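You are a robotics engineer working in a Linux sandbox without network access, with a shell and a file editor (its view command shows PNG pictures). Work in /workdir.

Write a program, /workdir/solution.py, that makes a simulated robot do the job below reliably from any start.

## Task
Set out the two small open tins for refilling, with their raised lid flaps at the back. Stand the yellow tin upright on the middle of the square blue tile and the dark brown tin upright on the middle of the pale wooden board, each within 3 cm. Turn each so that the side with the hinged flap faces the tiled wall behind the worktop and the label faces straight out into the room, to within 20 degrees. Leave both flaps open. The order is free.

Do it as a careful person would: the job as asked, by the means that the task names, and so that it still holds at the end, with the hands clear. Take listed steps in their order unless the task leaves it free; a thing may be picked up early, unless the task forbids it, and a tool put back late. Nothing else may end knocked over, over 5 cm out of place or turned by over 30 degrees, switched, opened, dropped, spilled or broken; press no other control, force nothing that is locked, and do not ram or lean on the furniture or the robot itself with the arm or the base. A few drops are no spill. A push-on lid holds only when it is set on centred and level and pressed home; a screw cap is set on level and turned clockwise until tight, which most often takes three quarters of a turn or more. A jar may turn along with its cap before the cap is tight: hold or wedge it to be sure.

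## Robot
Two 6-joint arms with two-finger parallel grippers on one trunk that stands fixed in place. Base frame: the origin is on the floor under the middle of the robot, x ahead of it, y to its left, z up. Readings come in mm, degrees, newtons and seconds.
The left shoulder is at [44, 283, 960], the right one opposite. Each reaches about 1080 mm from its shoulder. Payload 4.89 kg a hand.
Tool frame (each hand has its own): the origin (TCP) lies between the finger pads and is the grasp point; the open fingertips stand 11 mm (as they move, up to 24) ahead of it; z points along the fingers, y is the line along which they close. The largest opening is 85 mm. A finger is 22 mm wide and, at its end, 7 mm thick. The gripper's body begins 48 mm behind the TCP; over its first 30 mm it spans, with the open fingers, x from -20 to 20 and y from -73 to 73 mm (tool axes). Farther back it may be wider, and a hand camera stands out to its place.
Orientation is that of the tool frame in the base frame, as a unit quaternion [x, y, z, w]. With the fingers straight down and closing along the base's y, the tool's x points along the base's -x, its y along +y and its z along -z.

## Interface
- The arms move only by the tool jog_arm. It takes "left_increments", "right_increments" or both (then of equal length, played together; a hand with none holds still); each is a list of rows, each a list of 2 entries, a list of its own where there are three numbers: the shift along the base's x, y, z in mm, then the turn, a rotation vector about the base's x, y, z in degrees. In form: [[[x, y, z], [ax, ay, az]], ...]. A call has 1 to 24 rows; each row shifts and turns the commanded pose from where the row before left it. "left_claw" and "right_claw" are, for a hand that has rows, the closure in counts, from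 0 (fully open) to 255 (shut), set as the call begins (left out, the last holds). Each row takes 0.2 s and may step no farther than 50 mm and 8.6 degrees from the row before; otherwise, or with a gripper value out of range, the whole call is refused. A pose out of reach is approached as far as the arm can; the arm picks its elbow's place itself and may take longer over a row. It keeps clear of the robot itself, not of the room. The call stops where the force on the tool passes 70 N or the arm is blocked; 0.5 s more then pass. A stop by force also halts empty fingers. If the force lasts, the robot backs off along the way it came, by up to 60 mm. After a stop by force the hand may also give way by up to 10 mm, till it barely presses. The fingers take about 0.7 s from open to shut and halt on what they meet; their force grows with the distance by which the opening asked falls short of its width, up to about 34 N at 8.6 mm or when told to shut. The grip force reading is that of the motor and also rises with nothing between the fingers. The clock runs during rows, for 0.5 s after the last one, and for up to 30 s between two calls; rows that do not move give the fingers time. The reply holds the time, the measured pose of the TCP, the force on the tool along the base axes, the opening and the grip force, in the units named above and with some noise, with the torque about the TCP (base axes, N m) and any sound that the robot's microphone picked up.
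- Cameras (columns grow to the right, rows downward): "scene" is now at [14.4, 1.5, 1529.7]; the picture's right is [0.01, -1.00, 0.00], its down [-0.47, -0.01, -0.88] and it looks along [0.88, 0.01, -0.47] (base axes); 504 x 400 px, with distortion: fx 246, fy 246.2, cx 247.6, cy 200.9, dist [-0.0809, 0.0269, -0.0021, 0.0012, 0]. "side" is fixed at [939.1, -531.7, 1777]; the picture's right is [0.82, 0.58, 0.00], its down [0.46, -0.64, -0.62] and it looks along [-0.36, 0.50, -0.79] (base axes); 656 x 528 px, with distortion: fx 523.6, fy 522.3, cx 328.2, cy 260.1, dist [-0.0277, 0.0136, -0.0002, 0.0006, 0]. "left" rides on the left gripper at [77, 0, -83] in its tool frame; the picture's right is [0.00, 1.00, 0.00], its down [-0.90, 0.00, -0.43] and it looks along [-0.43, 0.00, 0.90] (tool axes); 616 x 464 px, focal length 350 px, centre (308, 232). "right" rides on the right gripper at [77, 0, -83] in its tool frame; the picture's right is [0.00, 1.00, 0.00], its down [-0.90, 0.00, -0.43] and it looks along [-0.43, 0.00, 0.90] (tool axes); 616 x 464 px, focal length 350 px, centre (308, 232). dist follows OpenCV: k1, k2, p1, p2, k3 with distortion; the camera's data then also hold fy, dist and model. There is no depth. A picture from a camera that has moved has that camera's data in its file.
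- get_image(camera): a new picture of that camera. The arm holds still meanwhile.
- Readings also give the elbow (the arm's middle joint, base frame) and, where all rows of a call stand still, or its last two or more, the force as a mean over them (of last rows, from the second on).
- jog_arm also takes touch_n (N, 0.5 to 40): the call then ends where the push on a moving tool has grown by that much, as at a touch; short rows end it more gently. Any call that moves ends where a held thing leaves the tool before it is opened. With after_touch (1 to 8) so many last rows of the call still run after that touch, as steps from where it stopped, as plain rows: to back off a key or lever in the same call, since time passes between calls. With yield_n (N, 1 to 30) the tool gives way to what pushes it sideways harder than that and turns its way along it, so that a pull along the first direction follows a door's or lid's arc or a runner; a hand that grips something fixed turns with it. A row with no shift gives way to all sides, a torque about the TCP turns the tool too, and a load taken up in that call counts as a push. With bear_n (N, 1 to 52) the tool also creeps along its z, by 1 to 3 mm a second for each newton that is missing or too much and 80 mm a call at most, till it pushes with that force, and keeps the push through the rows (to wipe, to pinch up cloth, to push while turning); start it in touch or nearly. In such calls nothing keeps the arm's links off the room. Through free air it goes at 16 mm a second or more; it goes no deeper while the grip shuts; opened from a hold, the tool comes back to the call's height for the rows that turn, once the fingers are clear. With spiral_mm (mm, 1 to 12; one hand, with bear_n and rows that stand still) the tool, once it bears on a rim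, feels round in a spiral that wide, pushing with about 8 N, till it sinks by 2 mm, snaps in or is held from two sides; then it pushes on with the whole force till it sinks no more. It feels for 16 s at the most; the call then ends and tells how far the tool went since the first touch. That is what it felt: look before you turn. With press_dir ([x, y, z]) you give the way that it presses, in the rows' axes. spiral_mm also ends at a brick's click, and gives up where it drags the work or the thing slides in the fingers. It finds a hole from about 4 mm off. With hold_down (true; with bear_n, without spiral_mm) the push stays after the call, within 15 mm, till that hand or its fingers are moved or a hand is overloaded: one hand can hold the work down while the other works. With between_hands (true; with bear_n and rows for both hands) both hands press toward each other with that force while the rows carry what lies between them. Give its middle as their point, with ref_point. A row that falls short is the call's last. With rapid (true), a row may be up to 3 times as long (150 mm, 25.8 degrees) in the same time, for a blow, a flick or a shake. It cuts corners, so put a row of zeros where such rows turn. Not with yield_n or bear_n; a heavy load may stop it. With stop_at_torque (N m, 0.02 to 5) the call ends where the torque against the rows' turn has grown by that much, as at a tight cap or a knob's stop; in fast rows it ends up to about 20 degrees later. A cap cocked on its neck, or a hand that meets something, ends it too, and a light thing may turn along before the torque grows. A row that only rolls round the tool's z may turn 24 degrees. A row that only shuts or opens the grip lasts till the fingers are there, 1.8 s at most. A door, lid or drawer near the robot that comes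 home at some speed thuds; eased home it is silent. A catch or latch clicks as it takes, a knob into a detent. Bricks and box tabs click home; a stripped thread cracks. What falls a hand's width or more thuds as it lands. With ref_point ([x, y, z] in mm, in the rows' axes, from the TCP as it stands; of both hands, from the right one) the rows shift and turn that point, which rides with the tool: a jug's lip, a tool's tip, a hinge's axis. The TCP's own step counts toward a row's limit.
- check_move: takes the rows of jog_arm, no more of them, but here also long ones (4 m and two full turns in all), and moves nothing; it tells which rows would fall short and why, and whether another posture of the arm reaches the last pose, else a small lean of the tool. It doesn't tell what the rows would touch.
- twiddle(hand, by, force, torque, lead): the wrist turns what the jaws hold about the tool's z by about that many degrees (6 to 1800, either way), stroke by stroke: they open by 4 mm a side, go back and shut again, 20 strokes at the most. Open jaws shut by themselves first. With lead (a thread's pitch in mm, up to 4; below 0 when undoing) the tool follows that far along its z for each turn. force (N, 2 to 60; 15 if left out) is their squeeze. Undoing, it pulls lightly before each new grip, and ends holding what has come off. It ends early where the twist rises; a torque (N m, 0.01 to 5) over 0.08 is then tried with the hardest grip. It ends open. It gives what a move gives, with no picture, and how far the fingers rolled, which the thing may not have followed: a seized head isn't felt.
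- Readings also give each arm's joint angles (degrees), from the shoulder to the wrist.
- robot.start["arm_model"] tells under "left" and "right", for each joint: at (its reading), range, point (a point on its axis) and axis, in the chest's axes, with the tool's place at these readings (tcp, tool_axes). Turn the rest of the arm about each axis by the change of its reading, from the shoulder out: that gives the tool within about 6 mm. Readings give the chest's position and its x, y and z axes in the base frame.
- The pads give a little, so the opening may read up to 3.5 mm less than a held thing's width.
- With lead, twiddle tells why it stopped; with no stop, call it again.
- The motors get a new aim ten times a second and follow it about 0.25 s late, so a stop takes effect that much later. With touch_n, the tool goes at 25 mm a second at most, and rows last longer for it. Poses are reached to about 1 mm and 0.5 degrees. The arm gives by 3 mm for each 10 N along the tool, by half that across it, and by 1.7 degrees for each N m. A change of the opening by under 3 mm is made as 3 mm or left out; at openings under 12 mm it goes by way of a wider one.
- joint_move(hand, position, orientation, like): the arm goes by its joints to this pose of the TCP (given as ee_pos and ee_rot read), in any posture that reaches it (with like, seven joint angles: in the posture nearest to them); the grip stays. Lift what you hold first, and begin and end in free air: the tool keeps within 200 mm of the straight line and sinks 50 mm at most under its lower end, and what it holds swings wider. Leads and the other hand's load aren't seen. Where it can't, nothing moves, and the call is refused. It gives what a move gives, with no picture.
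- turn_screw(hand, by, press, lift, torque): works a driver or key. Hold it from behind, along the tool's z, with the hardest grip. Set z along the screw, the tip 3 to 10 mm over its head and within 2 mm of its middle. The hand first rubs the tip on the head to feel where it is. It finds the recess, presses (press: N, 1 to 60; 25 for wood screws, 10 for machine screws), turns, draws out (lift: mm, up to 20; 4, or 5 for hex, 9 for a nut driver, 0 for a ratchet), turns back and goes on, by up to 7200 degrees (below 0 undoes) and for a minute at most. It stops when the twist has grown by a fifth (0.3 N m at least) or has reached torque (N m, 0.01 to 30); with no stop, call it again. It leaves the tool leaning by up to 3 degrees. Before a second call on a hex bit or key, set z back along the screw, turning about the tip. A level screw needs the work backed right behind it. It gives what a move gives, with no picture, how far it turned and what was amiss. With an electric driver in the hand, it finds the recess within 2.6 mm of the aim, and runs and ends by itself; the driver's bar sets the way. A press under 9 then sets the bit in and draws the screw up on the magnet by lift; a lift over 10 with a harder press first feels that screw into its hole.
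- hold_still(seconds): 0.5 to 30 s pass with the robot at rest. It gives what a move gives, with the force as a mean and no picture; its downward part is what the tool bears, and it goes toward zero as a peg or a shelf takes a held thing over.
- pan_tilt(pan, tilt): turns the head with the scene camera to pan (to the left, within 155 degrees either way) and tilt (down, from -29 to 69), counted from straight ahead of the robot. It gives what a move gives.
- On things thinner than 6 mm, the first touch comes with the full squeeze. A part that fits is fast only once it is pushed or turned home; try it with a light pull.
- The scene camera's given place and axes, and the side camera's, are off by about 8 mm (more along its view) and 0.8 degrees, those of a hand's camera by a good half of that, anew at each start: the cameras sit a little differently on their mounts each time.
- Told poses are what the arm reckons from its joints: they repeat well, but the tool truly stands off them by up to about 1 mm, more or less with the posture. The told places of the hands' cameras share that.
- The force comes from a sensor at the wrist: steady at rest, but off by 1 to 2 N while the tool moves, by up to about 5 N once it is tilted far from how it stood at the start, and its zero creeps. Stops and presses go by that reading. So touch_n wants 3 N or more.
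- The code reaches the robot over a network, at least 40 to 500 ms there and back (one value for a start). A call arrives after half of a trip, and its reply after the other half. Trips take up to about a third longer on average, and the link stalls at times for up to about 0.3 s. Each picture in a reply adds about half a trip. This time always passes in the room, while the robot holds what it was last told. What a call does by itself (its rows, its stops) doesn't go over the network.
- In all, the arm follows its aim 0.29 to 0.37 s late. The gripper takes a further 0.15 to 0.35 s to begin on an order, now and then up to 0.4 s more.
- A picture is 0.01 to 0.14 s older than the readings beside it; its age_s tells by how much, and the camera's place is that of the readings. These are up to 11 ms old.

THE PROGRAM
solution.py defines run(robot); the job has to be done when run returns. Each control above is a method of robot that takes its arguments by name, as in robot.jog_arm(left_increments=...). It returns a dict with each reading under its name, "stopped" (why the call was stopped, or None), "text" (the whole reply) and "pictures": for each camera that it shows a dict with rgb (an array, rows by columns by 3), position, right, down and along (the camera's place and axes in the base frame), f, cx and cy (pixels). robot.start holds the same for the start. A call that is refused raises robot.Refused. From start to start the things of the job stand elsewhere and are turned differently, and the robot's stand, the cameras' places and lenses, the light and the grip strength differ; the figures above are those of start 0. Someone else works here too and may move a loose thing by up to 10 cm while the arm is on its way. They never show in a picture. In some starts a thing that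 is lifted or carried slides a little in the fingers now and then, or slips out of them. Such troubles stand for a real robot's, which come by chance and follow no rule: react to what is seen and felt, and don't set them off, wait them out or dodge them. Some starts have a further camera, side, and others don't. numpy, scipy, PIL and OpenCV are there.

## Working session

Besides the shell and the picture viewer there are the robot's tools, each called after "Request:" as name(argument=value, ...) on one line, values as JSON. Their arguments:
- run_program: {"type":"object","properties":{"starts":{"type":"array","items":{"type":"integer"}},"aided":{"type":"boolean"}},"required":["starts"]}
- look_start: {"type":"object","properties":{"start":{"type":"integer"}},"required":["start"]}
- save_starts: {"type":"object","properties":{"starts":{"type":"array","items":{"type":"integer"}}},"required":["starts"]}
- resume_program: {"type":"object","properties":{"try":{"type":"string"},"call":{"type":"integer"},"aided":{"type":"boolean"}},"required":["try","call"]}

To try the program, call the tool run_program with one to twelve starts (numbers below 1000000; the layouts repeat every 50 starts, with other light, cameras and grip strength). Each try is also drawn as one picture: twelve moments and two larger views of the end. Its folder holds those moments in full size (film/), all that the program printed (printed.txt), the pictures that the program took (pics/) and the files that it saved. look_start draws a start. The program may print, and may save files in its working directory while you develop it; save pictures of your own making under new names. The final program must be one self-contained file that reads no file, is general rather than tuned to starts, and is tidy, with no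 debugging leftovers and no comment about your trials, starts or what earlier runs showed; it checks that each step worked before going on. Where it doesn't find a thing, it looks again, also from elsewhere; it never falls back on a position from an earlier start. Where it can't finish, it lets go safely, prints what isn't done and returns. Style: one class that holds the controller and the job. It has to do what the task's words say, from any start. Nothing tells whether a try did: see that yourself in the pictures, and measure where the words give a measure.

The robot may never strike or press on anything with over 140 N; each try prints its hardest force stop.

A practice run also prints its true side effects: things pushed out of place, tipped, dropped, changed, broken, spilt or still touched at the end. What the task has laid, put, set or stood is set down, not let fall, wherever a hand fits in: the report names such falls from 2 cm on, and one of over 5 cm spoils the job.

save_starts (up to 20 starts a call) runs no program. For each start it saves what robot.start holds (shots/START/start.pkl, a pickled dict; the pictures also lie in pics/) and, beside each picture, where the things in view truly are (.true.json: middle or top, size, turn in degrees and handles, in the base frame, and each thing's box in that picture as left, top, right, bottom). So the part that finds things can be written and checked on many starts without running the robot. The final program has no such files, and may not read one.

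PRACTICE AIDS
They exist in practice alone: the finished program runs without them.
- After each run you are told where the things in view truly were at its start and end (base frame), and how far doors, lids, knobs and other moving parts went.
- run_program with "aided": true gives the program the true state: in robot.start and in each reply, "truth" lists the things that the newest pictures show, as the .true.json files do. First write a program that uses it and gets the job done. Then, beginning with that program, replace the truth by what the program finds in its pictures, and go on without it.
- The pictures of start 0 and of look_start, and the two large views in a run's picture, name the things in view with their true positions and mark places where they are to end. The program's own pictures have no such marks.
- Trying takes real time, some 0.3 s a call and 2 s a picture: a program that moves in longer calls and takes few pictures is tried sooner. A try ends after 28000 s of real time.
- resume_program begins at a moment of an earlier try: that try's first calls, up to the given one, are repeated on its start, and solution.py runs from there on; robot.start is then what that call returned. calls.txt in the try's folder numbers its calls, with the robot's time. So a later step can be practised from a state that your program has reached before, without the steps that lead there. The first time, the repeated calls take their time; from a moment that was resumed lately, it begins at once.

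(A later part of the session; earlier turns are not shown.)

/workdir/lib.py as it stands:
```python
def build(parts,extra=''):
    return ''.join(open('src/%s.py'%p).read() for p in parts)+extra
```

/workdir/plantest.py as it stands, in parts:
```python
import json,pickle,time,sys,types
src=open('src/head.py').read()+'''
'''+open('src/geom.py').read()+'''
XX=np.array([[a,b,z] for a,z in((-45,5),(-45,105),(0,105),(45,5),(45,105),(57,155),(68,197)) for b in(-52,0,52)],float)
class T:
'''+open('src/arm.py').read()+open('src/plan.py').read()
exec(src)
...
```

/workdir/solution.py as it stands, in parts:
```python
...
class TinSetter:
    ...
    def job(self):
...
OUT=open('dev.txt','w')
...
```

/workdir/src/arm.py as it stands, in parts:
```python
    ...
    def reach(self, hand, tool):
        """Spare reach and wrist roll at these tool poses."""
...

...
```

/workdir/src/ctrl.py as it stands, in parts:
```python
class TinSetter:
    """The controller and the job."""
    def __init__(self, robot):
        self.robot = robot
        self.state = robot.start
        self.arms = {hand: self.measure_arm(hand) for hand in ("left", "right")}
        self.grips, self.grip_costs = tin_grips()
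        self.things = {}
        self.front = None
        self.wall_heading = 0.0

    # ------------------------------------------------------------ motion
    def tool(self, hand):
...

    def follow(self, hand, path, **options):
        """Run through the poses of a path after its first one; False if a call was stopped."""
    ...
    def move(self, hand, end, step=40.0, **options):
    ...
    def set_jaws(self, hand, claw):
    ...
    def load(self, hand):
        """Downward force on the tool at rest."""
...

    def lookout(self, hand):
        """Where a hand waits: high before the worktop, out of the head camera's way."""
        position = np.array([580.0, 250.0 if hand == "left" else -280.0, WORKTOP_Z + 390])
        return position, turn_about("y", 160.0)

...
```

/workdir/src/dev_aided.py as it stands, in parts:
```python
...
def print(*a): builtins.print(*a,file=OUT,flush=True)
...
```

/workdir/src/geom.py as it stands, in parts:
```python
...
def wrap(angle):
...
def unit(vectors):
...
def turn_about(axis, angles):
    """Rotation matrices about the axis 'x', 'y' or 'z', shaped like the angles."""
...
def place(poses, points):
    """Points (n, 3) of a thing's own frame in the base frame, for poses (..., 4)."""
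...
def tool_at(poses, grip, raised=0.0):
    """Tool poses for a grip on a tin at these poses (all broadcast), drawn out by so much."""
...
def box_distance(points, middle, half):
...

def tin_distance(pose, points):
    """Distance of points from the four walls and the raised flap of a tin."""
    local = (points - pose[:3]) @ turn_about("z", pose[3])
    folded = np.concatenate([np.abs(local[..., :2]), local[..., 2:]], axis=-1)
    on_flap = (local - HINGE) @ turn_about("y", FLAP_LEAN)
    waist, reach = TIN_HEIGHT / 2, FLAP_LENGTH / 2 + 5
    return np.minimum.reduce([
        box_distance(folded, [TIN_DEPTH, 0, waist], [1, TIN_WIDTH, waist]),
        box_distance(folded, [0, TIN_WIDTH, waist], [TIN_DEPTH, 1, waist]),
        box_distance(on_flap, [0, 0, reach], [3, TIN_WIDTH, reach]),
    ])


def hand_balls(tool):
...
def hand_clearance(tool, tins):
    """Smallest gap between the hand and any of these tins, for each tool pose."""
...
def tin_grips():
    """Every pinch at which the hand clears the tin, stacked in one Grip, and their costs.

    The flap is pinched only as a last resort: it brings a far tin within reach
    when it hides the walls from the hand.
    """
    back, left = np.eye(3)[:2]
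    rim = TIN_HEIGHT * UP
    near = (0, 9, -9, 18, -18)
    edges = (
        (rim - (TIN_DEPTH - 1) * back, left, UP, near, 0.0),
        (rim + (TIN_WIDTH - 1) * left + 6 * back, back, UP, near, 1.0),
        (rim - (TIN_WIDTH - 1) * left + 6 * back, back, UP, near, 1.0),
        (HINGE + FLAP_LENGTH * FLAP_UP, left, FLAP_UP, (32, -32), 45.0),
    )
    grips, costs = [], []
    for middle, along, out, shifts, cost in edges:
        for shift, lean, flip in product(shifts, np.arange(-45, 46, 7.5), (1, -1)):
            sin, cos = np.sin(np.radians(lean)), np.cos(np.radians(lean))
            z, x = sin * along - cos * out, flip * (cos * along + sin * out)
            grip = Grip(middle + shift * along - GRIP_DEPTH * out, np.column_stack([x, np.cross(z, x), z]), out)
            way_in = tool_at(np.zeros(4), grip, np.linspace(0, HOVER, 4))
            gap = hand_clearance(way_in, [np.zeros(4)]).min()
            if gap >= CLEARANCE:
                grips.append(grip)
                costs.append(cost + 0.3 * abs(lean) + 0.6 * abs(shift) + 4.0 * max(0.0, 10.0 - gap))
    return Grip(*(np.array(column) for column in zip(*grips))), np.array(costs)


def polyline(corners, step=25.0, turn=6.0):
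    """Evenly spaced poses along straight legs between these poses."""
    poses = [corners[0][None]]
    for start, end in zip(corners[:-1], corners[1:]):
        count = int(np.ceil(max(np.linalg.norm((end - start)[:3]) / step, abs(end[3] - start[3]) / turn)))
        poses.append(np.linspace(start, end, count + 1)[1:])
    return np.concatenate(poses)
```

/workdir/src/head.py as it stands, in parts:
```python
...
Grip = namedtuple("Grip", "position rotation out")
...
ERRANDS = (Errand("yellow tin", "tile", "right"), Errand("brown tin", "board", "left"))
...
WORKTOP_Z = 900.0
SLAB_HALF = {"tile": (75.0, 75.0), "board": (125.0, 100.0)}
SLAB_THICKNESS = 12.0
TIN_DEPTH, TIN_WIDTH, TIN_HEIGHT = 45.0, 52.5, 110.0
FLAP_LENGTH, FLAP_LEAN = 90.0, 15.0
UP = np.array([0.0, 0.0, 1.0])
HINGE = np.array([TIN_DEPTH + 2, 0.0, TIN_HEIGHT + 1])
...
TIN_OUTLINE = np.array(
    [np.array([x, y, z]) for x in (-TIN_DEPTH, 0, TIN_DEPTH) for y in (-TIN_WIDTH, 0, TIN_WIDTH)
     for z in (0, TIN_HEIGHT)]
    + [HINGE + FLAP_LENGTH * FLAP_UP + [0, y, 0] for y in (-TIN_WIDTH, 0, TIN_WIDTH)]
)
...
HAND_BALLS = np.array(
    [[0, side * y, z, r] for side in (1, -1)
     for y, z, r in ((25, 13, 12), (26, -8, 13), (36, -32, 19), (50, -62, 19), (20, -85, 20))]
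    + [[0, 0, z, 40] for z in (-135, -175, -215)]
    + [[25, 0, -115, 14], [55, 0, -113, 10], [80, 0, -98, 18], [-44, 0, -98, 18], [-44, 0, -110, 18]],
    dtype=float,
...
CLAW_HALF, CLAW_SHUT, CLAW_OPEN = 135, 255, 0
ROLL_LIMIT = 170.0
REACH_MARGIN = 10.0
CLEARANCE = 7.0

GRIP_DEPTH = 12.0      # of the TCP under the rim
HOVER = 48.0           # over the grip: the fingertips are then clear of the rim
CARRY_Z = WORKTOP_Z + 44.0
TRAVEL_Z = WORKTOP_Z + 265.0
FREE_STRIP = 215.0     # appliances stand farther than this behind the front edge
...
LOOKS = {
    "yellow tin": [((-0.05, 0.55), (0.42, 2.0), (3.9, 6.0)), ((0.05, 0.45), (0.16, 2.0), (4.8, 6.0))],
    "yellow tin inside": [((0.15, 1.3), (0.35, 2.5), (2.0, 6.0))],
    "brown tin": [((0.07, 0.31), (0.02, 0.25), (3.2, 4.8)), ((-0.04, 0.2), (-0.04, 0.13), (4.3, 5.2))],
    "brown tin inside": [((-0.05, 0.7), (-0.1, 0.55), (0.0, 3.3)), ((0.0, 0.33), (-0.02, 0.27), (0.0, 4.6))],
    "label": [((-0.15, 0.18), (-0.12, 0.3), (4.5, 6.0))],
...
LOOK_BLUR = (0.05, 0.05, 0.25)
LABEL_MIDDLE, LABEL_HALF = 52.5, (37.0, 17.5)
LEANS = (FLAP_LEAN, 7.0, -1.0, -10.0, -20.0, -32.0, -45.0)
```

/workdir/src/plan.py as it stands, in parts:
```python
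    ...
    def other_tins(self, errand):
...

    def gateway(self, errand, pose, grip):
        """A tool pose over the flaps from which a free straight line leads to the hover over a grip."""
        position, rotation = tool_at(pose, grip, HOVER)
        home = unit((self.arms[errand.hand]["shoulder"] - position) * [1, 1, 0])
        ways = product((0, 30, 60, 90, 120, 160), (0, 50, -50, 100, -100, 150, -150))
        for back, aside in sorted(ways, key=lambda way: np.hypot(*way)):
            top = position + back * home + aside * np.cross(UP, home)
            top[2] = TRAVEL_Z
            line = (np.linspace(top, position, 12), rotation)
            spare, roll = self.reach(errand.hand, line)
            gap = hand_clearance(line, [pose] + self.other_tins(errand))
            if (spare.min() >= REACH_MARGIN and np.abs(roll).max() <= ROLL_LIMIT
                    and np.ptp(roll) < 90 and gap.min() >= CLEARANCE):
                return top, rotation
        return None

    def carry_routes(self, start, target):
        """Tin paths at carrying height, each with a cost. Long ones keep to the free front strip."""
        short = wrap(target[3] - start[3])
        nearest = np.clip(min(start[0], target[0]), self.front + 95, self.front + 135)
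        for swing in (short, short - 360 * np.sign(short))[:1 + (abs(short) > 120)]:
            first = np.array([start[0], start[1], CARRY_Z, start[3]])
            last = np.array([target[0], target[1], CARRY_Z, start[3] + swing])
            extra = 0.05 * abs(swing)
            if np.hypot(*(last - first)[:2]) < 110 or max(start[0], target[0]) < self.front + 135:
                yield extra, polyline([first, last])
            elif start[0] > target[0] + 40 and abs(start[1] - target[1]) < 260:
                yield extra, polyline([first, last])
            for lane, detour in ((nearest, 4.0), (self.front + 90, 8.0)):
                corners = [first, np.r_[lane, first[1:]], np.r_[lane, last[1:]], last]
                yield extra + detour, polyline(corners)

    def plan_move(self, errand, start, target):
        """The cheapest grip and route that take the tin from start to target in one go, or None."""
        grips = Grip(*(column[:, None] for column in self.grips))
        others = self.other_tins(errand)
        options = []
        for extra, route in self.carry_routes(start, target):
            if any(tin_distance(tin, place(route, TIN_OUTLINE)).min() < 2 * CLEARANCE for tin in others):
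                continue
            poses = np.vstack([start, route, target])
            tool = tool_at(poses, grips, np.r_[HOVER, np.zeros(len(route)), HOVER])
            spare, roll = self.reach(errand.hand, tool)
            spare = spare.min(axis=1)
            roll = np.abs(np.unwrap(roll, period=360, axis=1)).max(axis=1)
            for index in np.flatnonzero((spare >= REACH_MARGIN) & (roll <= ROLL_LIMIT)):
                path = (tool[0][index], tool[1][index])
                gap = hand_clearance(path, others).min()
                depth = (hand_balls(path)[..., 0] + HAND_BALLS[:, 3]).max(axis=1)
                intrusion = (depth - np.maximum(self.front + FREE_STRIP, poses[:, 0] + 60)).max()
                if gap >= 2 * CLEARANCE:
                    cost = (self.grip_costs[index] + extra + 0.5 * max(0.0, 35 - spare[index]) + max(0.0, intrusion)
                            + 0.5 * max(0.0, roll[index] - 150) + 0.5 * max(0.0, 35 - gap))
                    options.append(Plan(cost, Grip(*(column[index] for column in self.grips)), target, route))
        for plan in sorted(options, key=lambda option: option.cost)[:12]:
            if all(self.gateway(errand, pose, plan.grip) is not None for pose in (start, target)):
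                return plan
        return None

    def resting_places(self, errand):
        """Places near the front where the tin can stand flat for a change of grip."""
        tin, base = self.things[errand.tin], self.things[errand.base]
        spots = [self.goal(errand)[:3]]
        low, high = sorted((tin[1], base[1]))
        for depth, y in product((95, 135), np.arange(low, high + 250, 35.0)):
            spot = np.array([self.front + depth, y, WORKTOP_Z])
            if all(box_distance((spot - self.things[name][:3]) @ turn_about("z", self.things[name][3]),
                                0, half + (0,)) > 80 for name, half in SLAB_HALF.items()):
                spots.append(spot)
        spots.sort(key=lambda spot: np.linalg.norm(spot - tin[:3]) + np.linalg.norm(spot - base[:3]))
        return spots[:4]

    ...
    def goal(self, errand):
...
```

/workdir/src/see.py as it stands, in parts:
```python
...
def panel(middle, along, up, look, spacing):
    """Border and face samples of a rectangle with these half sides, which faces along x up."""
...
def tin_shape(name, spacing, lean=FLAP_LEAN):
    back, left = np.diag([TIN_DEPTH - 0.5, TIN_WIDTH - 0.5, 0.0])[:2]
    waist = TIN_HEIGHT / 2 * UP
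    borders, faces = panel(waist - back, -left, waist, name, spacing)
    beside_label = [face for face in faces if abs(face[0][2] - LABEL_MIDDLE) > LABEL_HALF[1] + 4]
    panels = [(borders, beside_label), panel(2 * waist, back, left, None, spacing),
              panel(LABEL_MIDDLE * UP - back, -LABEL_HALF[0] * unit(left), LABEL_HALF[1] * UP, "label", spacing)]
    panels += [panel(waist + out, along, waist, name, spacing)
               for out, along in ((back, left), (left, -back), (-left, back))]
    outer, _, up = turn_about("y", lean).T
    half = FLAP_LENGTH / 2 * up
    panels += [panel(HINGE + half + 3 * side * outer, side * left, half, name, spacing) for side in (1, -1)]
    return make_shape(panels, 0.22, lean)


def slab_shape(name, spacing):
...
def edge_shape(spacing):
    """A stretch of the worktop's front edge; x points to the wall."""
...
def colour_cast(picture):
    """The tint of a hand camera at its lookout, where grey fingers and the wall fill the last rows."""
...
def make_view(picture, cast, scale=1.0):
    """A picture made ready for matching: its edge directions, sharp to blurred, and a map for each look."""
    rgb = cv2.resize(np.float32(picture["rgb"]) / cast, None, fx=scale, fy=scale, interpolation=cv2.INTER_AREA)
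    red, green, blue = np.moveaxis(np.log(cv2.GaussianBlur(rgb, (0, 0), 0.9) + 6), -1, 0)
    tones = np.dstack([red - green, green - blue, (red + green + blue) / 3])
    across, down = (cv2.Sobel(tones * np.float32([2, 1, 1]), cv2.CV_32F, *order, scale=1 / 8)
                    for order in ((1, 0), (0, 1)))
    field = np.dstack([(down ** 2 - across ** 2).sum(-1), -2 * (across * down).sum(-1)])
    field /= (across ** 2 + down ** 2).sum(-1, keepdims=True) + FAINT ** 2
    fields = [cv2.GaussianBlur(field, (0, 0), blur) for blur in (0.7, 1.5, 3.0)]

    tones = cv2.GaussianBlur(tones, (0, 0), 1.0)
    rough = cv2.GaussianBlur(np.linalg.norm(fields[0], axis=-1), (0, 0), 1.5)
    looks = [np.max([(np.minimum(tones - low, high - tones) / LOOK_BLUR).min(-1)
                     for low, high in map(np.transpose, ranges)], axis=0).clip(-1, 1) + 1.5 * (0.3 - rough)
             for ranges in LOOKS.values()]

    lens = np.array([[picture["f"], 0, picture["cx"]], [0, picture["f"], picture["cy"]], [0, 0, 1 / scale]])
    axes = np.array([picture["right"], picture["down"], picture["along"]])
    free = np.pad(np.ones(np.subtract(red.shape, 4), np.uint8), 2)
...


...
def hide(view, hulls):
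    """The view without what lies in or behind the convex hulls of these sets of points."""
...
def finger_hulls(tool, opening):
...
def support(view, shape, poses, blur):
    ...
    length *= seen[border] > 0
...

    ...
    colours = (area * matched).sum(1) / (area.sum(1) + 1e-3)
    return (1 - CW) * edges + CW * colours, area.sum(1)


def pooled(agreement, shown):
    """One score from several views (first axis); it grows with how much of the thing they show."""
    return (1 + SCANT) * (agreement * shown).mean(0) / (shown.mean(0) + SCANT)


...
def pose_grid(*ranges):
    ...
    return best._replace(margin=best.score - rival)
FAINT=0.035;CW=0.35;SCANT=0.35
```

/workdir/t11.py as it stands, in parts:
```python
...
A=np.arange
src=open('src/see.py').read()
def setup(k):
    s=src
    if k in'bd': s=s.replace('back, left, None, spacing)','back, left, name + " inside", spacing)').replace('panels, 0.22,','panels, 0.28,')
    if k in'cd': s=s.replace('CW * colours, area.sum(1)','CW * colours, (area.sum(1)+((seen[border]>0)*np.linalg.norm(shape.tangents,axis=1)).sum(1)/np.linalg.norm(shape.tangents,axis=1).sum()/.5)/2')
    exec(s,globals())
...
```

```bash
cd /workdir && cp -r src src_v1 && python - <<'E'
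s=open('src/see.py').read()
s=s.replace('back, left, None, spacing)','back, left, name + " inside", spacing)').replace('panels, 0.22,','panels, 0.28,')
s=s.replace('''    return (1 - CW) * edges + CW * colours, area.sum(1)
''','''    return 0.65 * edges + 0.35 * colours, area.sum(1) / 2 + (seen[border] > 0).mean(1)
''')
s=s.replace('FAINT=0.035;CW=0.35;SCANT=0.35\n','')
s=s.replace("FAINT ** 2","FAINT_EDGE ** 2")
s=s.replace("(1 + SCANT) * (agreement * shown).mean(0) / (shown.mean(0) + SCANT)","1.35 * (agreement * shown).mean(0) / (shown.mean(0) + 0.35)")
s=s.replace('''    panels = [(borders, beside_label), panel(2 * waist, back, left, name + " inside", spacing),
''','''    panels = [(borders, beside_label),
              panel(2 * waist, back, left, name + " inside", spacing),
''')
open('src/see.py','w').write(s)
s=open('src/head.py').read()
s=s.replace("LABEL_MIDDLE, LABEL_HALF = 52.5, (37.0, 17.5)\n","FAINT_EDGE = 0.035\n")
s=s.replace("FLAP_LENGTH, FLAP_LEAN = 90.0, 15.0\n","LABEL_MIDDLE, LABEL_HALF = 52.5, (37.0, 17.5)\nFLAP_LENGTH, FLAP_LEAN = 90.0, 15.0\n")
open('src/head.py','w').write(s)
E
cat > t12.py <<'E'
from lib import *;exec(build(['head','geom']))
G,C=tin_grips()
for k in np.argsort(C):
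    g=Grip(*(c[k] for c in G));t=tool_at(np.zeros(4),g,np.linspace(0,HOVER,4))
    gaps=(tin_distance(np.zeros(4),hand_balls(t))-HAND_BALLS[:,3]).min(0)
    body=np.delete(gaps,[0,1,5,6])
    if g.position[1]>-50 and (g.position[1]>50 or g.rotation[1,0]>0) and C[k]<12: print(g.position.round(),g.rotation[:,2].round(2),g.rotation[:,0].round(1),'cost %.1f'%C[k],'fing %.0f body %.0f ball %d'%(gaps[[0,1,5,6]].min(),body.min(),np.flatnonzero(gaps==body.min())[0]))
E
python t12.py; python t7.py | grep -A3 -E "^(edge|tile|board|.*near)" | grep -v "^--"
```

```text
[-44.   0.  98.] [ 0.  0. -1.] [0. 1. 0.] cost 0.0 fing 11 body 20 ball 7
[-44.   0.  98.] [-0.   -0.13 -0.99] [ 0.   1.  -0.1] cost 2.2 fing 11 body 20 ball 7
[-44.   0.  98.] [ 0.    0.13 -0.99] [0.  1.  0.1] cost 2.2 fing 11 body 20 ball 7
[ 6. 52. 98.] [ 0.13  0.   -0.99] [-1.  -0.  -0.1] cost 3.2 fing 11 body 12 ball 16
[-44.   0.  98.] [ 0.    0.26 -0.97] [0.  1.  0.3] cost 4.5 fing 11 body 20 ball 7
[-44.   0.  98.] [-0.   -0.26 -0.97] [ 0.   1.  -0.3] cost 4.5 fing 11 body 20 ball 7
[-44.  -9.  98.] [ 0.  0. -1.] [0. 1. 0.] cost 5.4 fing 11 body 20 ball 7
[-44.   9.  98.] [ 0.  0. -1.] [0. 1. 0.] cost 5.4 fing 11 body 20 ball 7
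[ 6. 52. 98.] [ 0.26  0.   -0.97] [-1.  -0.  -0.3] cost 5.5 fing 11 body 20 ball 2
[-44.   0.  98.] [ 0.    0.38 -0.92] [0.  0.9 0.4] cost 6.8 fing 11 body 19 ball 7
[-44.   0.  98.] [-0.   -0.38 -0.92] [ 0.   0.9 -0.4] cost 6.8 fing 11 body 19 ball 7
[-44.   9.  98.] [-0.   -0.13 -0.99] [ 0.   1.  -0.1] cost 7.6 fing 11 body 20 ball 7
[-44.  -9.  98.] [ 0.    0.13 -0.99] [0.  1.  0.1] cost 7.6 fing 11 body 20 ball 7
[-44.  -9.  98.] [-0.   -0.13 -0.99] [ 0.   1.  -0.1] cost 7.6 fing 11 body 20 ball 7
[-44.   9.  98.] [ 0.    0.13 -0.99] [0.  1.  0.1] cost 7.6 fing 11 body 20 ball 7
[ 6. 52. 98.] [ 0.38  0.   -0.92] [0.9 0.  0.4] cost 7.8 fing 11 body 12 ball 15
[ 6. 52. 98.] [ 0.38  0.   -0.92] [-0.9 -0.  -0.4] cost 7.8 fing 11 body 19 ball 2
[-3. 52. 98.] [ 0.13  0.   -0.99] [-1.  -0.  -0.1] cost 8.6 fing 11 body 20 ball 2
[-44.   0.  98.] [-0.   -0.5  -0.87] [ 0.   0.9 -0.5] cost 9.0 fing 11 body 18 ball 7
[-44.   0.  98.] [ 0.    0.5  -0.87] [0.  0.9 0.5] cost 9.0 fing 11 body 18 ball 7
[-44.  -9.  98.] [ 0.    0.26 -0.97] [0.  1.  0.3] cost 9.9 fing 11 body 20 ball 7
[-44.   9.  98.] [-0.   -0.26 -0.97] [ 0.   1.  -0.3] cost 9.9 fing 11 body 20 ball 7
[-44.  -9.  98.] [-0.   -0.26 -0.97] [ 0.   1.  -0.3] cost 9.9 fing 11 body 20 ball 7
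[-44.   9.  98.] [ 0.    0.26 -0.97] [0.  1.  0.3] cost 9.9 fing 11 body 20 ball 7
[ 6. 52. 98.] [ 0.5   0.   -0.87] [-0.9 -0.  -0.5] cost 10.0 fing 11 body 18 ball 2
[ 6. 52. 98.] [ 0.5   0.   -0.87] [0.9 0.  0.5] cost 10.0 fing 11 body 18 ball 2
[-44. -18.  98.] [ 0.  0. -1.] [0. 1. 0.] cost 10.8 fing 11 body 20 ball 2
[-44.  18.  98.] [ 0.  0. -1.] [0. 1. 0.] cost 10.8 fing 11 body 20 ball 2
[15. 52. 98.] [ 0.26  0.   -0.97] [-1.  -0.  -0.3] cost 10.9 fing 11 body 17 ball 16
[-3. 52. 98.] [ 0.26  0.   -0.97] [-1.  -0.  -0.3] cost 10.9 fing 11 body 19 ball 7
[-44.   0.  98.] [ 0.    0.61 -0.79] [0.  0.8 0.6] cost 11.2 fing 11 body 16 ball 2
[-44.   0.  98.] [-0.   -0.61 -0.79] [ 0.   0.8 -0.6] cost 11.2 fing 11 body 16 ball 2
[-12.  52.  98.] [ 0.  0. -1.] [-1. -0. -0.] cost 11.8 fing 11 body 15 ball 16
edge 54 score,margin,weakest,dx,dy,dh,lean
[[  0.72   0.34   0.72 -10.     0.    -1.2    0.  ]
 [  0.95   0.54   0.95   0.75   0.     0.     0.  ]
 [  1.01   0.69   1.01  10.     0.     0.     0.  ]]
yellow tinnear 28 score,margin,weakest,dx,dy,dh,lean
[[  0.7    0.13   0.68 -12.68  -3.03  -2.2   15.  ]
 [  0.84   0.31   0.83   1.5    0.32   0.16  15.  ]
 [  0.91   0.39   0.91  14.28   9.83   2.6   15.  ]]
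tile 28 score,margin,weakest,dx,dy,dh,lean
[[  0.6    0.26   0.57 -10.78  -5.4   -0.6    0.  ]
 [  0.77   0.46   0.74  -1.82   0.73   0.05   0.  ]
 [  1.03   0.65   1.01   7.77  10.85   0.8    0.  ]]
brown tinnear 26 score,margin,weakest,dx,dy,dh,lean
[[  0.61   0.13   0.6  -11.48 -10.84  -1.2   -1.  ]
 [  0.77   0.28   0.74   0.25  -1.42   0.    15.  ]
 [  0.86   0.4    0.81  13.66   7.11   1.42  15.  ]]
board 26 score,margin,weakest,dx,dy,dh,lean
[[  0.83   0.21   0.79 -15.89 -11.2   -1.2    0.  ]
 [  0.98   0.28   0.95  -1.5    0.85   0.     0.  ]
 [  1.08   0.33   1.08   8.46  11.92   0.2    0.  ]]
```

```bash
cd /workdir && python - <<'E'
s=open('src/geom.py').read()
s=s.replace('''            way_in = tool_at(np.zeros(4), grip, np.linspace(0, HOVER, 4))
            gap = hand_clearance(way_in, [np.zeros(4)]).min()
            if gap >= CLEARANCE:
                grips.append(grip)
                costs.append(cost + 0.3 * abs(lean) + 0.6 * abs(shift) + 4.0 * max(0.0, 10.0 - gap))
''','''            way_in = hand_balls(tool_at(np.zeros(4), grip, np.linspace(0, HOVER, 4)))
            gaps = tin_distance(np.zeros(4), way_in) - HAND_BALLS[:, 3]
            if gaps.min() >= CLEARANCE:
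                behind_fingers = gaps[:, HAND_BALLS[:, 2] < -20].min()
                grips.append(grip)
                costs.append(cost + 0.3 * abs(lean) + 0.6 * abs(shift) + 1.2 * max(0.0, ROOM - behind_fingers))
''')
s=s.replace("def polyline(corners, step=25.0, turn=6.0):","def polyline(corners, step=22.0, turn=5.5):")
s=s.replace('''def tin_distance(''','''def slab_distance(name, slab, point):
    """How far beside a tile or board at the pose slab a point lies."""
    return box_distance(((point[:3] - slab[:3]) @ turn_about("z", slab[3]))[:2], 0, SLAB_HALF[name])


def tin_distance(''',1)
open('src/geom.py','w').write(s)

s=open('src/head.py').read()
s=s.replace("CLEARANCE = 7.0\n","CLEARANCE, ROOM = 7.0, 18.0     # between hand and tin: the least, and what is preferred\n")
s+='''
NEAR_ENOUGH, SQUARE_ENOUGH = 15.0, 9.0    # leaves a margin for the cameras' errors
MOST_TRIES = 14
'''
open('src/head.py','w').write(s)

s=open('src/plan.py').read()
i=s.index('    def gateway');j=s.index('    def carry_routes')
s=s[:i]+'''    def gateway(self, errand, tool, pose):
        """The place over the flaps with the freest straight line to a tool pose by a tin, and whether it is free."""
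        position, rotation = tool
        home = unit((self.arms[errand.hand]["shoulder"] - position) * [1, 1, 0])
        ways = np.array(list(product((0, 30, 60, 90, 120, 160), (0, 50, -50, 100, -100, 150, -150))))
        tops = position + ways @ np.array([home, np.cross(UP, home)])
        tops[:, 2] = max(TRAVEL_Z, position[2])
        lines = (np.linspace(tops, position, 12), rotation)
        spare, roll = self.reach(errand.hand, lines)
        gap = hand_clearance(lines, [pose] + self.other_tins(errand))
        faults = (np.maximum(CLEARANCE - gap, 0).sum(0) + np.maximum(REACH_MARGIN - spare, 0).sum(0)
                  + 100 * ((np.abs(roll).max(0) > ROLL_LIMIT) | (np.ptp(roll, axis=0) > 90)))
        best = np.argmin(1000 * faults + 5 * np.maximum(ROOM - gap, 0).sum(0) + np.hypot(*ways.T))
        return (tops[best], rotation), faults[best] == 0

'''+s[j:]
s=s.replace("if all(self.gateway(errand, pose, plan.grip) is not None for pose in (start, target)):","if all(self.gateway(errand, tool_at(pose, plan.grip, HOVER), pose)[1] for pose in (start, target)):")
s=s.replace('''            if all(box_distance((spot - self.things[name][:3]) @ turn_about("z", self.things[name][3]),
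                                0, half + (0,)) > 80 for name, half in SLAB_HALF.items()):
''','''            if self.gap_to_slabs(spot) > 80:
''')
s=s.replace('''    def gateway(''','''    def gap_to_slabs(self, point):
        gaps = [slab_distance(name, self.things[name], point) for name in SLAB_HALF if name in self.things]
        return min(gaps, default=np.inf)

    def gateway(''',1)
open('src/plan.py','w').write(s)

s=open('src/ctrl.py').read()
s=s[:s.index('    def lookout')].rstrip()+'\n'
s=s.replace('''        self.things = {}
        self.front = None
        self.wall_heading = 0.0
''','''        self.casts, self.things, self.leans = {}, {}, {}
        self.front = self.wall_heading = None
        self.tries = dict.fromkeys(ERRANDS, 0)
        self.faults = dict.fromkeys(ERRANDS, "it was not looked at")
''')
s+='''
    def holds(self, hand):
        return 1.2 < self.state[hand + "_grip_width"] < 14.0

    def go_to_lookout(self, hand, shift=(0.0, 0.0, 0.0)):
        """Put the open hand high before its half of the worktop."""
        position = np.add([580.0, 200.0 if hand == "left" else -300.0, WORKTOP_Z + 480], shift)
        return self.move(hand, (position, turn_about("y", 164.0)), **{hand + "_claw": CLAW_OPEN})
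'''
open('src/ctrl.py','w').write(s)
E
cat > src/find.py <<'E'

    # ------------------------------------------------------------ finding things

    def look(self, hand, scale=1.0, at_lookout=False):
        picture = self.robot.get_image(camera=hand)["pictures"][hand]
        if at_lookout:
            self.casts[hand] = colour_cast(picture)
        fingers = finger_hulls(self.tool(hand), self.state[hand + "_grip_width"])
        return hide(make_view(picture, self.casts[hand], scale), fingers)

    def go_near(self, hand, pose, bearing):
        """Aim the hand's camera at a pose from close by, well above flaps and appliances."""
        turn = turn_about("z", bearing)
        position = np.r_[pose[:2], WORKTOP_Z + 360] - 130 * turn[:, 0]
        position[:2] = np.clip(position[:2], [500, -650], [self.front + FREE_STRIP, 650])
        return self.move(hand, (position, turn @ turn_about("y", 160.0)))

    def search_grid(self, view, step, z, headings):
        return pose_grid(self.front + np.arange(20, 480, step), view.position[1] + np.arange(-450, 450, step),
                         z, headings)

    def find_front_edge(self, view):
        """The wall runs along the worktop's front edge, which also bounds the search for things."""
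        shape = edge_shape(20)
        grid = pose_grid(np.arange(480.0, 850.0, 4.0), 0.7 * view.position[1], WORKTOP_Z, np.arange(-15, 16, 1.5))
        fit = locate([view], shape, [shape], grid)
        if fit.score > 0.5:
            self.front, self.wall_heading = fit.pose[0], fit.pose[3]
        return self.front is not None

    def find_tin(self, name, views, grid):
        return locate(views, tin_shape(name, 38), [tin_shape(name, 22, lean) for lean in LEANS], grid)

    def find_base(self, errand, views, tin):
        hulls = [place(pose, TIN_OUTLINE) for pose in [tin] + self.other_tins(errand)]
        period = 180.0 if np.ptp(SLAB_HALF[errand.base]) else 90.0
        grid = self.search_grid(views[0], 12.0, WORKTOP_Z, np.arange(0, period, 7.5))
        return locate([hide(view, hulls) for view in views], slab_shape(errand.base, 30),
                      [slab_shape(errand.base, 12)], grid, period)

    def survey(self, errand):
        """Find a tin and its base, looking from ever new places until two views agree."""
        hand = errand.hand
        for shift in LOOKOUT_SHIFTS:
            self.go_to_lookout(hand, shift)
            views = [self.look(hand, at_lookout=True)]
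            if not self.find_front_edge(views[0]):
                continue
            grid = self.search_grid(views[0], 14.0, WORKTOP_Z + SLAB_THICKNESS / 2, np.arange(-180, 180, 12.0))
            tin = self.find_tin(errand.tin, views, grid)
            for bearing in (0, 35, -35):
                self.go_near(hand, tin.pose, bearing)
                views.append(self.look(hand))
                tin = self.find_tin(errand.tin, views[-2:], grid)
                if not is_sure(tin) or tin.weakest < 0.35:
                    continue
                base = self.find_base(errand, [views[0], views[-1]], tin.pose)
                if is_sure(base):
                    self.things[errand.base] = base.pose
                    tin.pose[2] = WORKTOP_Z + (SLAB_THICKNESS if self.gap_to_slabs(tin.pose) == 0 else 0.0)
                    tin = self.find_tin(errand.tin, views[-2:], tin.pose[None])
                    self.things[errand.tin], self.leans[errand.tin] = tin.pose, tin.lean
                    return True
        return False

    def spot(self, errand, guess):
        """Look for the tin from just above it; True if it is seen, and its pose is then noted."""
        near = np.arange(-112.0, 113.0, 7.0)
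        grid = guess + pose_grid(near, near, 0.0, np.arange(-24, 25, 6.0))
        rough, fine = (tin_shape(errand.tin, spacing, self.leans[errand.tin]) for spacing in (22, 12))
        fit = locate([self.look(errand.hand, scale=0.5)], rough, [fine], grid)
        self.things[errand.tin] = fit.pose if fit.score > 0.35 else guess
        return fit.score > 0.35
E
cat > src/job.py <<'E'

    # ------------------------------------------------------------ handling a tin

    def approach(self, errand, plan):
        """Hover over the grip; the plan fitted to where the tin is seen from there, or None if it has moved."""
        hand, start = errand.hand, self.things[errand.tin]
        hover = tool_at(start, plan.grip, HOVER)
        if not (self.move(hand, self.gateway(errand, hover, start)[0], **{hand + "_claw": CLAW_HALF})
                and self.move(hand, hover, 25) and self.spot(errand, start)):
            return None
        offset = self.things[errand.tin] - start
        distance = np.linalg.norm(offset[:2])
        if distance > 22 or abs(offset[3]) > 12:
            return None
        # A small offset is the camera's error, which the target shares.
        shared = offset * [1, 1, 0, 0] * (distance < 13)
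        return plan._replace(route=plan.route + np.linspace(offset, shared, len(plan.route)),
                             target=plan.target + shared)

    def pick_up(self, errand, plan):
        """Pinch the tin and lift it to carrying height; True if it then hangs in the fingers."""
        hand, start = errand.hand, self.things[errand.tin]
        pinch = tool_at(start, plan.grip)
        self.move(hand, tool_at(start, plan.grip, HOVER), 15)
        self.move(hand, pinch, 10, touch_n=5)
        if np.linalg.norm(self.tool(hand)[0] - pinch[0]) > 8:
            return False
        tare = self.load(hand)
        self.set_jaws(hand, CLAW_SHUT)
        return (self.holds(hand) and self.move(hand, tool_at(plan.route[0], plan.grip), 12)
                and self.load(hand) - tare > TIN_WEIGHT / 2 and self.holds(hand))

    def let_go(self, hand):
        """Lower what the hand holds until it stands, and part the fingers."""
        if self.holds(hand):
            position, rotation = self.tool(hand)
            self.move(hand, (position - (CARRY_Z - WORKTOP_Z + 8) * UP, rotation), 5, touch_n=4)
        self.set_jaws(hand, CLAW_HALF)

    def withdraw(self, errand, grip):
        """Draw the empty hand out of the tin, see where that stands, and rise past its flap."""
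        hand = errand.hand
        position, rotation = self.tool(hand)
        turn = rotation @ grip.rotation.T
        guess = np.r_[position - turn @ grip.position, np.degrees(np.arctan2(turn[1, 0], turn[0, 0]))]
        depth = WORKTOP_Z + HOVER - guess[2]
        guess[2] = WORKTOP_Z + (SLAB_THICKNESS if self.gap_to_slabs(guess) == 0 else 0.0)
        rise = depth + guess[2] - WORKTOP_Z
        if rise > 5:
            self.move(hand, (position + rise * turn @ grip.out, rotation), 15)
        self.spot(errand, guess)
        self.move(hand, self.gateway(errand, self.tool(hand), self.things[errand.tin])[0], 25)

    def shift_tin(self, errand, plan):
        """One try at a planned move. Whatever happens on the way, the hand ends empty and high."""
        hand = errand.hand
        fitted = self.approach(errand, plan)
        if fitted is None:
            print(f"The {errand.tin} is no longer where it was seen; looking again.")
            self.move(hand, self.gateway(errand, self.tool(hand), self.things[errand.tin])[0], 25)
            return
        if not (self.pick_up(errand, fitted) and self.follow(hand, tool_at(fitted.route, fitted.grip))
                and self.holds(hand)):
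            print(f"The {errand.tin} did not stay in the fingers; looking again.")
        self.let_go(hand)
        self.withdraw(errand, fitted.grip)

    def raise_flap(self, errand):
        """Push a flap that has sagged forward back to its stop with the shut fingertips; False if out of reach."""
        hand, pose = errand.hand, self.things[errand.tin]
        sagged, raised = (HINGE + FLAP_LENGTH * turn_about("y", lean)[:, 2]
                          for lean in (self.leans[errand.tin], FLAP_LEAN))
        before, behind = sagged - [42, 0, 18], raised - [17, 0, 18]
        tips = place(pose, np.array([before + 90 * UP, before, behind, behind - [15, 0, 0], behind + [-15, 0, 70]]))
        for tilt in (0, 15, 30, 45):
            rotation = turn_about("y", 180.0 - tilt)
            stroke = tips - FINGERTIP * rotation[:, 2]
            if self.reach(hand, (stroke, rotation))[0].min() >= REACH_MARGIN:
                self.move(hand, (stroke[0], rotation), **{hand + "_claw": CLAW_SHUT})
                for position, step in zip(stroke[1:], (20, 5, 10, 20)):
                    self.move(hand, (position, rotation), step)
                return True
        return False

    # ------------------------------------------------------------ the job

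    def check(self, errand):
        """Look at a tin and say what is still wrong with it, or None."""
        if not self.survey(errand):
            return "it or its place was not found"
        offset = self.things[errand.tin] - self.goal(errand)
        distance, turn = np.linalg.norm(offset[:2]), abs(wrap(offset[3]))
        if distance > NEAR_ENOUGH or turn > SQUARE_ENOUGH:
            return f"it stands {distance:.0f} mm from the middle and is turned by {turn:.0f} degrees"
        return "its flap has sagged" if self.leans[errand.tin] < 0 else None

    def improve(self, errand):
        """Check a tin and make one try at what is wrong; False if there is nothing to do, or no way."""
        self.faults[errand] = self.check(errand)
        if self.faults[errand] is None or self.tries[errand] == MOST_TRIES or "found" in self.faults[errand]:
            return False
        self.tries[errand] += 1
        if self.leans[errand.tin] < 0 and self.raise_flap(errand):
            return True
        plan = self.plan(errand)
        if plan is not None:
            self.shift_tin(errand, plan)
        return plan is not None

    def do_job(self):
        """Work on the tins in turn until both have been looked at, one after the other, with nothing left to do."""
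        errand, other = ERRANDS
        self.go_to_lookout(errand.hand)
        self.survey(other)
        self.go_to_lookout(other.hand)
        idle = 0
        while idle < len(ERRANDS):
            if self.improve(errand):
                idle = 0
            else:
                self.go_to_lookout(errand.hand)
                errand, other, idle = other, errand, idle + 1

    def run(self):
        try:
            self.do_job()
        except self.robot.Refused as refusal:
            print(f"A call was refused: {refusal}")
            for errand in ERRANDS:
                self.let_go(errand.hand)
                position, rotation = self.tool(errand.hand)
                self.move(errand.hand, (np.r_[position[:2], max(position[2], TRAVEL_Z)], rotation), 20)
        for errand, fault in self.faults.items():
            print(f"Not done: the {errand.tin} on the {errand.base}; {fault}." if fault
                  else f"Done: the {errand.tin} stands on the {errand.base}.")


def run(robot):
    TinSetter(robot).run()
E
cat >> src/see.py <<'E'


def is_sure(fit):
    return fit.score > 0.45 and fit.margin > 0.08
E
cat >> src/head.py <<'E'
LOOKOUT_SHIFTS = ((0, 0, 0), (-40, 190, 0), (-40, -190, 0), (50, 0, 40))
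TIN_WEIGHT = 2.6
FINGERTIP = 22.0
E
cat > src/devlog.py <<'E'


# ---- development logging
import pickle,builtins,time
LOG=[];OUT=open('dev.txt','w');_p=builtins.print
def print(*a): _p(*a);_p(*a,file=OUT,flush=True)
def dev(*a): _p(*a,file=OUT,flush=True)
np.set_printoptions(precision=2,suppress=True,linewidth=200)
def _wrap(cls,name,after):
    f=getattr(cls,name)
    def g(self,*a,**k):
        r=f(self,*a,**k);after(self,r,*a,**k);return r
    setattr(cls,name,g)
_locate=locate
def locate(views,rough,shapes,grid,period=360.):
    f=_locate(views,rough,shapes,grid,period)
    dev('      fit',list(LOOKS)[int(rough.looks[0])],len(views),len(grid),f.pose.round(),f.lean,'s %.2f m %.2f w %.2f'%f[2:]);return f
class Spy:
    def __init__(s,r): s._r=r;s.state=r.start
    def __getattr__(s,n):
        a=getattr(s._r,n)
        if n in('jog_arm','hold_still'):
            def g(**k):
                r=a(**k);s.state=r;h='left' if 'left_increments' in k else 'right' if 'right_increments' in k else s.h;s.h=h
                dev('   ',n,h,len(k.get(h+'_increments',[])),{x:y for x,y in k.items() if 'incr' not in x},'t',r['clock'],r[h+'_ee_pos'],'F',r.get(h+'_mean force',r[h+'_wrist_force']),'w',r[h+'_grip_width'],'STOP '+str(r['stopped']) if r['stopped'] else '',*[v for x,v in r.items() if 'sound' in x or 'hear' in x]);return r
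            return g
        if n=='get_image':
            def g(camera):
                r=a(camera=camera);p=dict(r['pictures'][camera]);p.update(cam=camera,truth=r.get('truth'),read={k:v for k,v in s.state.items() if k not in('pictures','truth','arm_model')});LOG.append(p)
                dev('    pic',len(LOG)-1,*[(x['name'][:4],x['centre'],x['yaw'],x['tilt']) for x in r.get('truth') or [] if x['name'] in('kitchen caddy',)]);return r
            return g
        return a
_wrap(TinSetter,'check',lambda s,r,e:dev('CHECK',e.tin,r,s.things.get(e.tin),s.things.get(e.base),s.leans.get(e.tin)))
_wrap(TinSetter,'plan',lambda s,r,e:dev('PLAN',e.tin,r and (round(r.cost),r.grip.position.round(),r.grip.rotation[:,2],r.target.round())))
for _n in('pick_up','raise_flap'): _wrap(TinSetter,_n,lambda s,r,*a,n=_n:dev(n.upper(),r))
_run=run
def run(robot):
    try: _run(Spy(robot))
    finally: pickle.dump(LOG,open('log.pkl','wb'))
E
cat > mk.sh <<'E'
#!/bin/bash
cd /workdir/src; cat head.py geom.py see.py ctrl.py arm.py plan.py find.py job.py > ../final.py; cd ..
cp final.py solution.py; for x in "$@"; do cat src/$x.py >> solution.py; done
python -c "import ast;ast.parse(open('solution.py').read())"; python -m pyflakes final.py 2>/dev/null; wc -l final.py
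E
chmod +x mk.sh; ./mk.sh devlog; python -c "import solution"
```

```text
797 final.py
```

Request:
run_program(starts=[20,24])

```text
start 20: the program ran to its end; ended at 134 s after 60 calls; force stops 0; side effects: none; picture: runs/008_start20/film.png
truly, at the start (base frame, mm): kitchen caddy middle [715.0, 225.0, 955.0], turned 74.0 degrees; floured board middle [760.0, 20.0, 906.0], turned 180.0 degrees; kitchen caddy middle [656.0, -336.0, 955.0], turned -116.0 degrees; tile trivet middle [861.0, -197.0, 906.0], turned 10.0 degrees; kitchen caddy lid middle [658.0, 241.0, 1056.0], turned to 105.0 degrees (shut 0.0, open 105.0); kitchen caddy lid middle [709.0, -362.0, 1056.0], turned to 105.0 degrees (shut 0.0, open 105.0)
truly, at the end (base frame, mm): kitchen caddy middle [747.0, 19.0, 967.0], turned -90.0 degrees; floured board middle [760.0, 20.0, 906.0], turned 180.0 degrees; kitchen caddy middle [860.0, -197.0, 967.0], turned -90.0 degrees; tile trivet middle [861.0, -197.0, 906.0], turned 10.0 degrees; capsule coffee machine brew lever middle [863.0, 311.0, 1123.0], turned to -24.0 degrees (shut -24.0, open 24.0); capsule coffee machine power button middle [871.0, 377.0, 1128.0], slid to -0.0 (shut 0.0, open 4.0); kitchen caddy lid middle [806.0, 19.0, 1068.0], turned to 105.0 degrees (shut 0.0, open 105.0); capsule coffee machine lid middle [941.0, 345.0, 1187.0], turned to -0.0 degrees (shut 0.0, open 80.0)
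truly, parts that move: kitchen caddy lid turns from 0 (shut) to 105 (open) degrees: 105 at the start, 105 to 105 on the way, 105 at the end; kitchen caddy lid turns from 0 (shut) to 105 (open) degrees: 105 at the start, 105 to 105 on the way, 105 at the end; capsule coffee machine brew lever turns from -24 (shut) to 24 (open) degrees: -24 at the start, -24 to -24 on the way, -24 at the end; capsule coffee machine power button slides from 0 (shut) to 4 (open) mm: -0 at the start, -0 to -0 on the way, -0 at the end; capsule coffee machine lid turns from 0 (shut) to 80 (open) degrees: -0 at the start, -0 to -0 on the way, -0 at the end; microwave time dial turns from 0 (shut) to 330 (open) degrees: 0 at the start, 0 to 0 on the way, 0 at the end; gas cooker oven lamp button slides from 0 (shut) to 4 (open) mm: -0 at the start, -0 to -0 on the way, -0 at the end; gas cooker large ring knob turns from 0 (shut) to 160 (open) degrees: 0 at the start, 0 to 0 on the way, 0 at the end
Done: the yellow tin stands on the tile.
Done: the brown tin stands on the board.

start 24: the program ran to its end; ended at 125 s after 68 calls; force stops 0; side effects: none; picture: runs/008_start24/film.png
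truly, at the start (base frame, mm): kitchen caddy middle [799.0, 377.0, 955.0], turned 161.0 degrees; floured board middle [824.0, 10.0, 906.0], turned 172.0 degrees; kitchen caddy middle [983.0, -384.0, 955.0], turned 127.0 degrees; tile trivet middle [860.0, -210.0, 906.0], turned -104.0 degrees; kitchen caddy lid middle [780.0, 321.0, 1056.0], turned to 105.0 degrees (shut 0.0, open 105.0)
truly, at the end (base frame, mm): kitchen caddy middle [820.0, 4.0, 967.0], turned -90.0 degrees; floured board middle [824.0, 10.0, 906.0], turned 173.0 degrees; kitchen caddy middle [860.0, -212.0, 967.0], turned -90.0 degrees; tile trivet middle [860.0, -210.0, 906.0], turned -104.0 degrees
truly, parts that move: kitchen caddy lid turns from 0 (shut) to 105 (open) degrees: 105 at the start, 105 to 105 on the way, 105 at the end; capsule coffee machine power button slides from 0 (shut) to 4 (open) mm: -0 at the start, -0 to -0 on the way, -0 at the end; capsule coffee machine brew lever turns from -24 (shut) to 24 (open) degrees: -24 at the start, -24 to -24 on the way, -24 at the end; microwave time dial turns from 0 (shut) to 330 (open) degrees: 0 at the start, 0 to 0 on the way, 0 at the end; capsule coffee machine lid turns from 0 (shut) to 80 (open) degrees: -0 at the start, -0 to -0 on the way, -0 at the end; microwave start button slides from 0 (shut) to 2 (open) mm: -0 at the start, -0 to -0 on the way, -0 at the end; microwave stop button slides from 0 (shut) to 2 (open) mm: -0 at the start, -0 to -0 on the way, -0 at the end; kitchen caddy lid turns from 0 (shut) to 105 (open) degrees: 105 at the start, 105 to 105 on the way, 105 at the end
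The yellow tin is no longer where it was seen; looking again.
Done: the yellow tin stands on the tile.
Done: the brown tin stands on the board.
```

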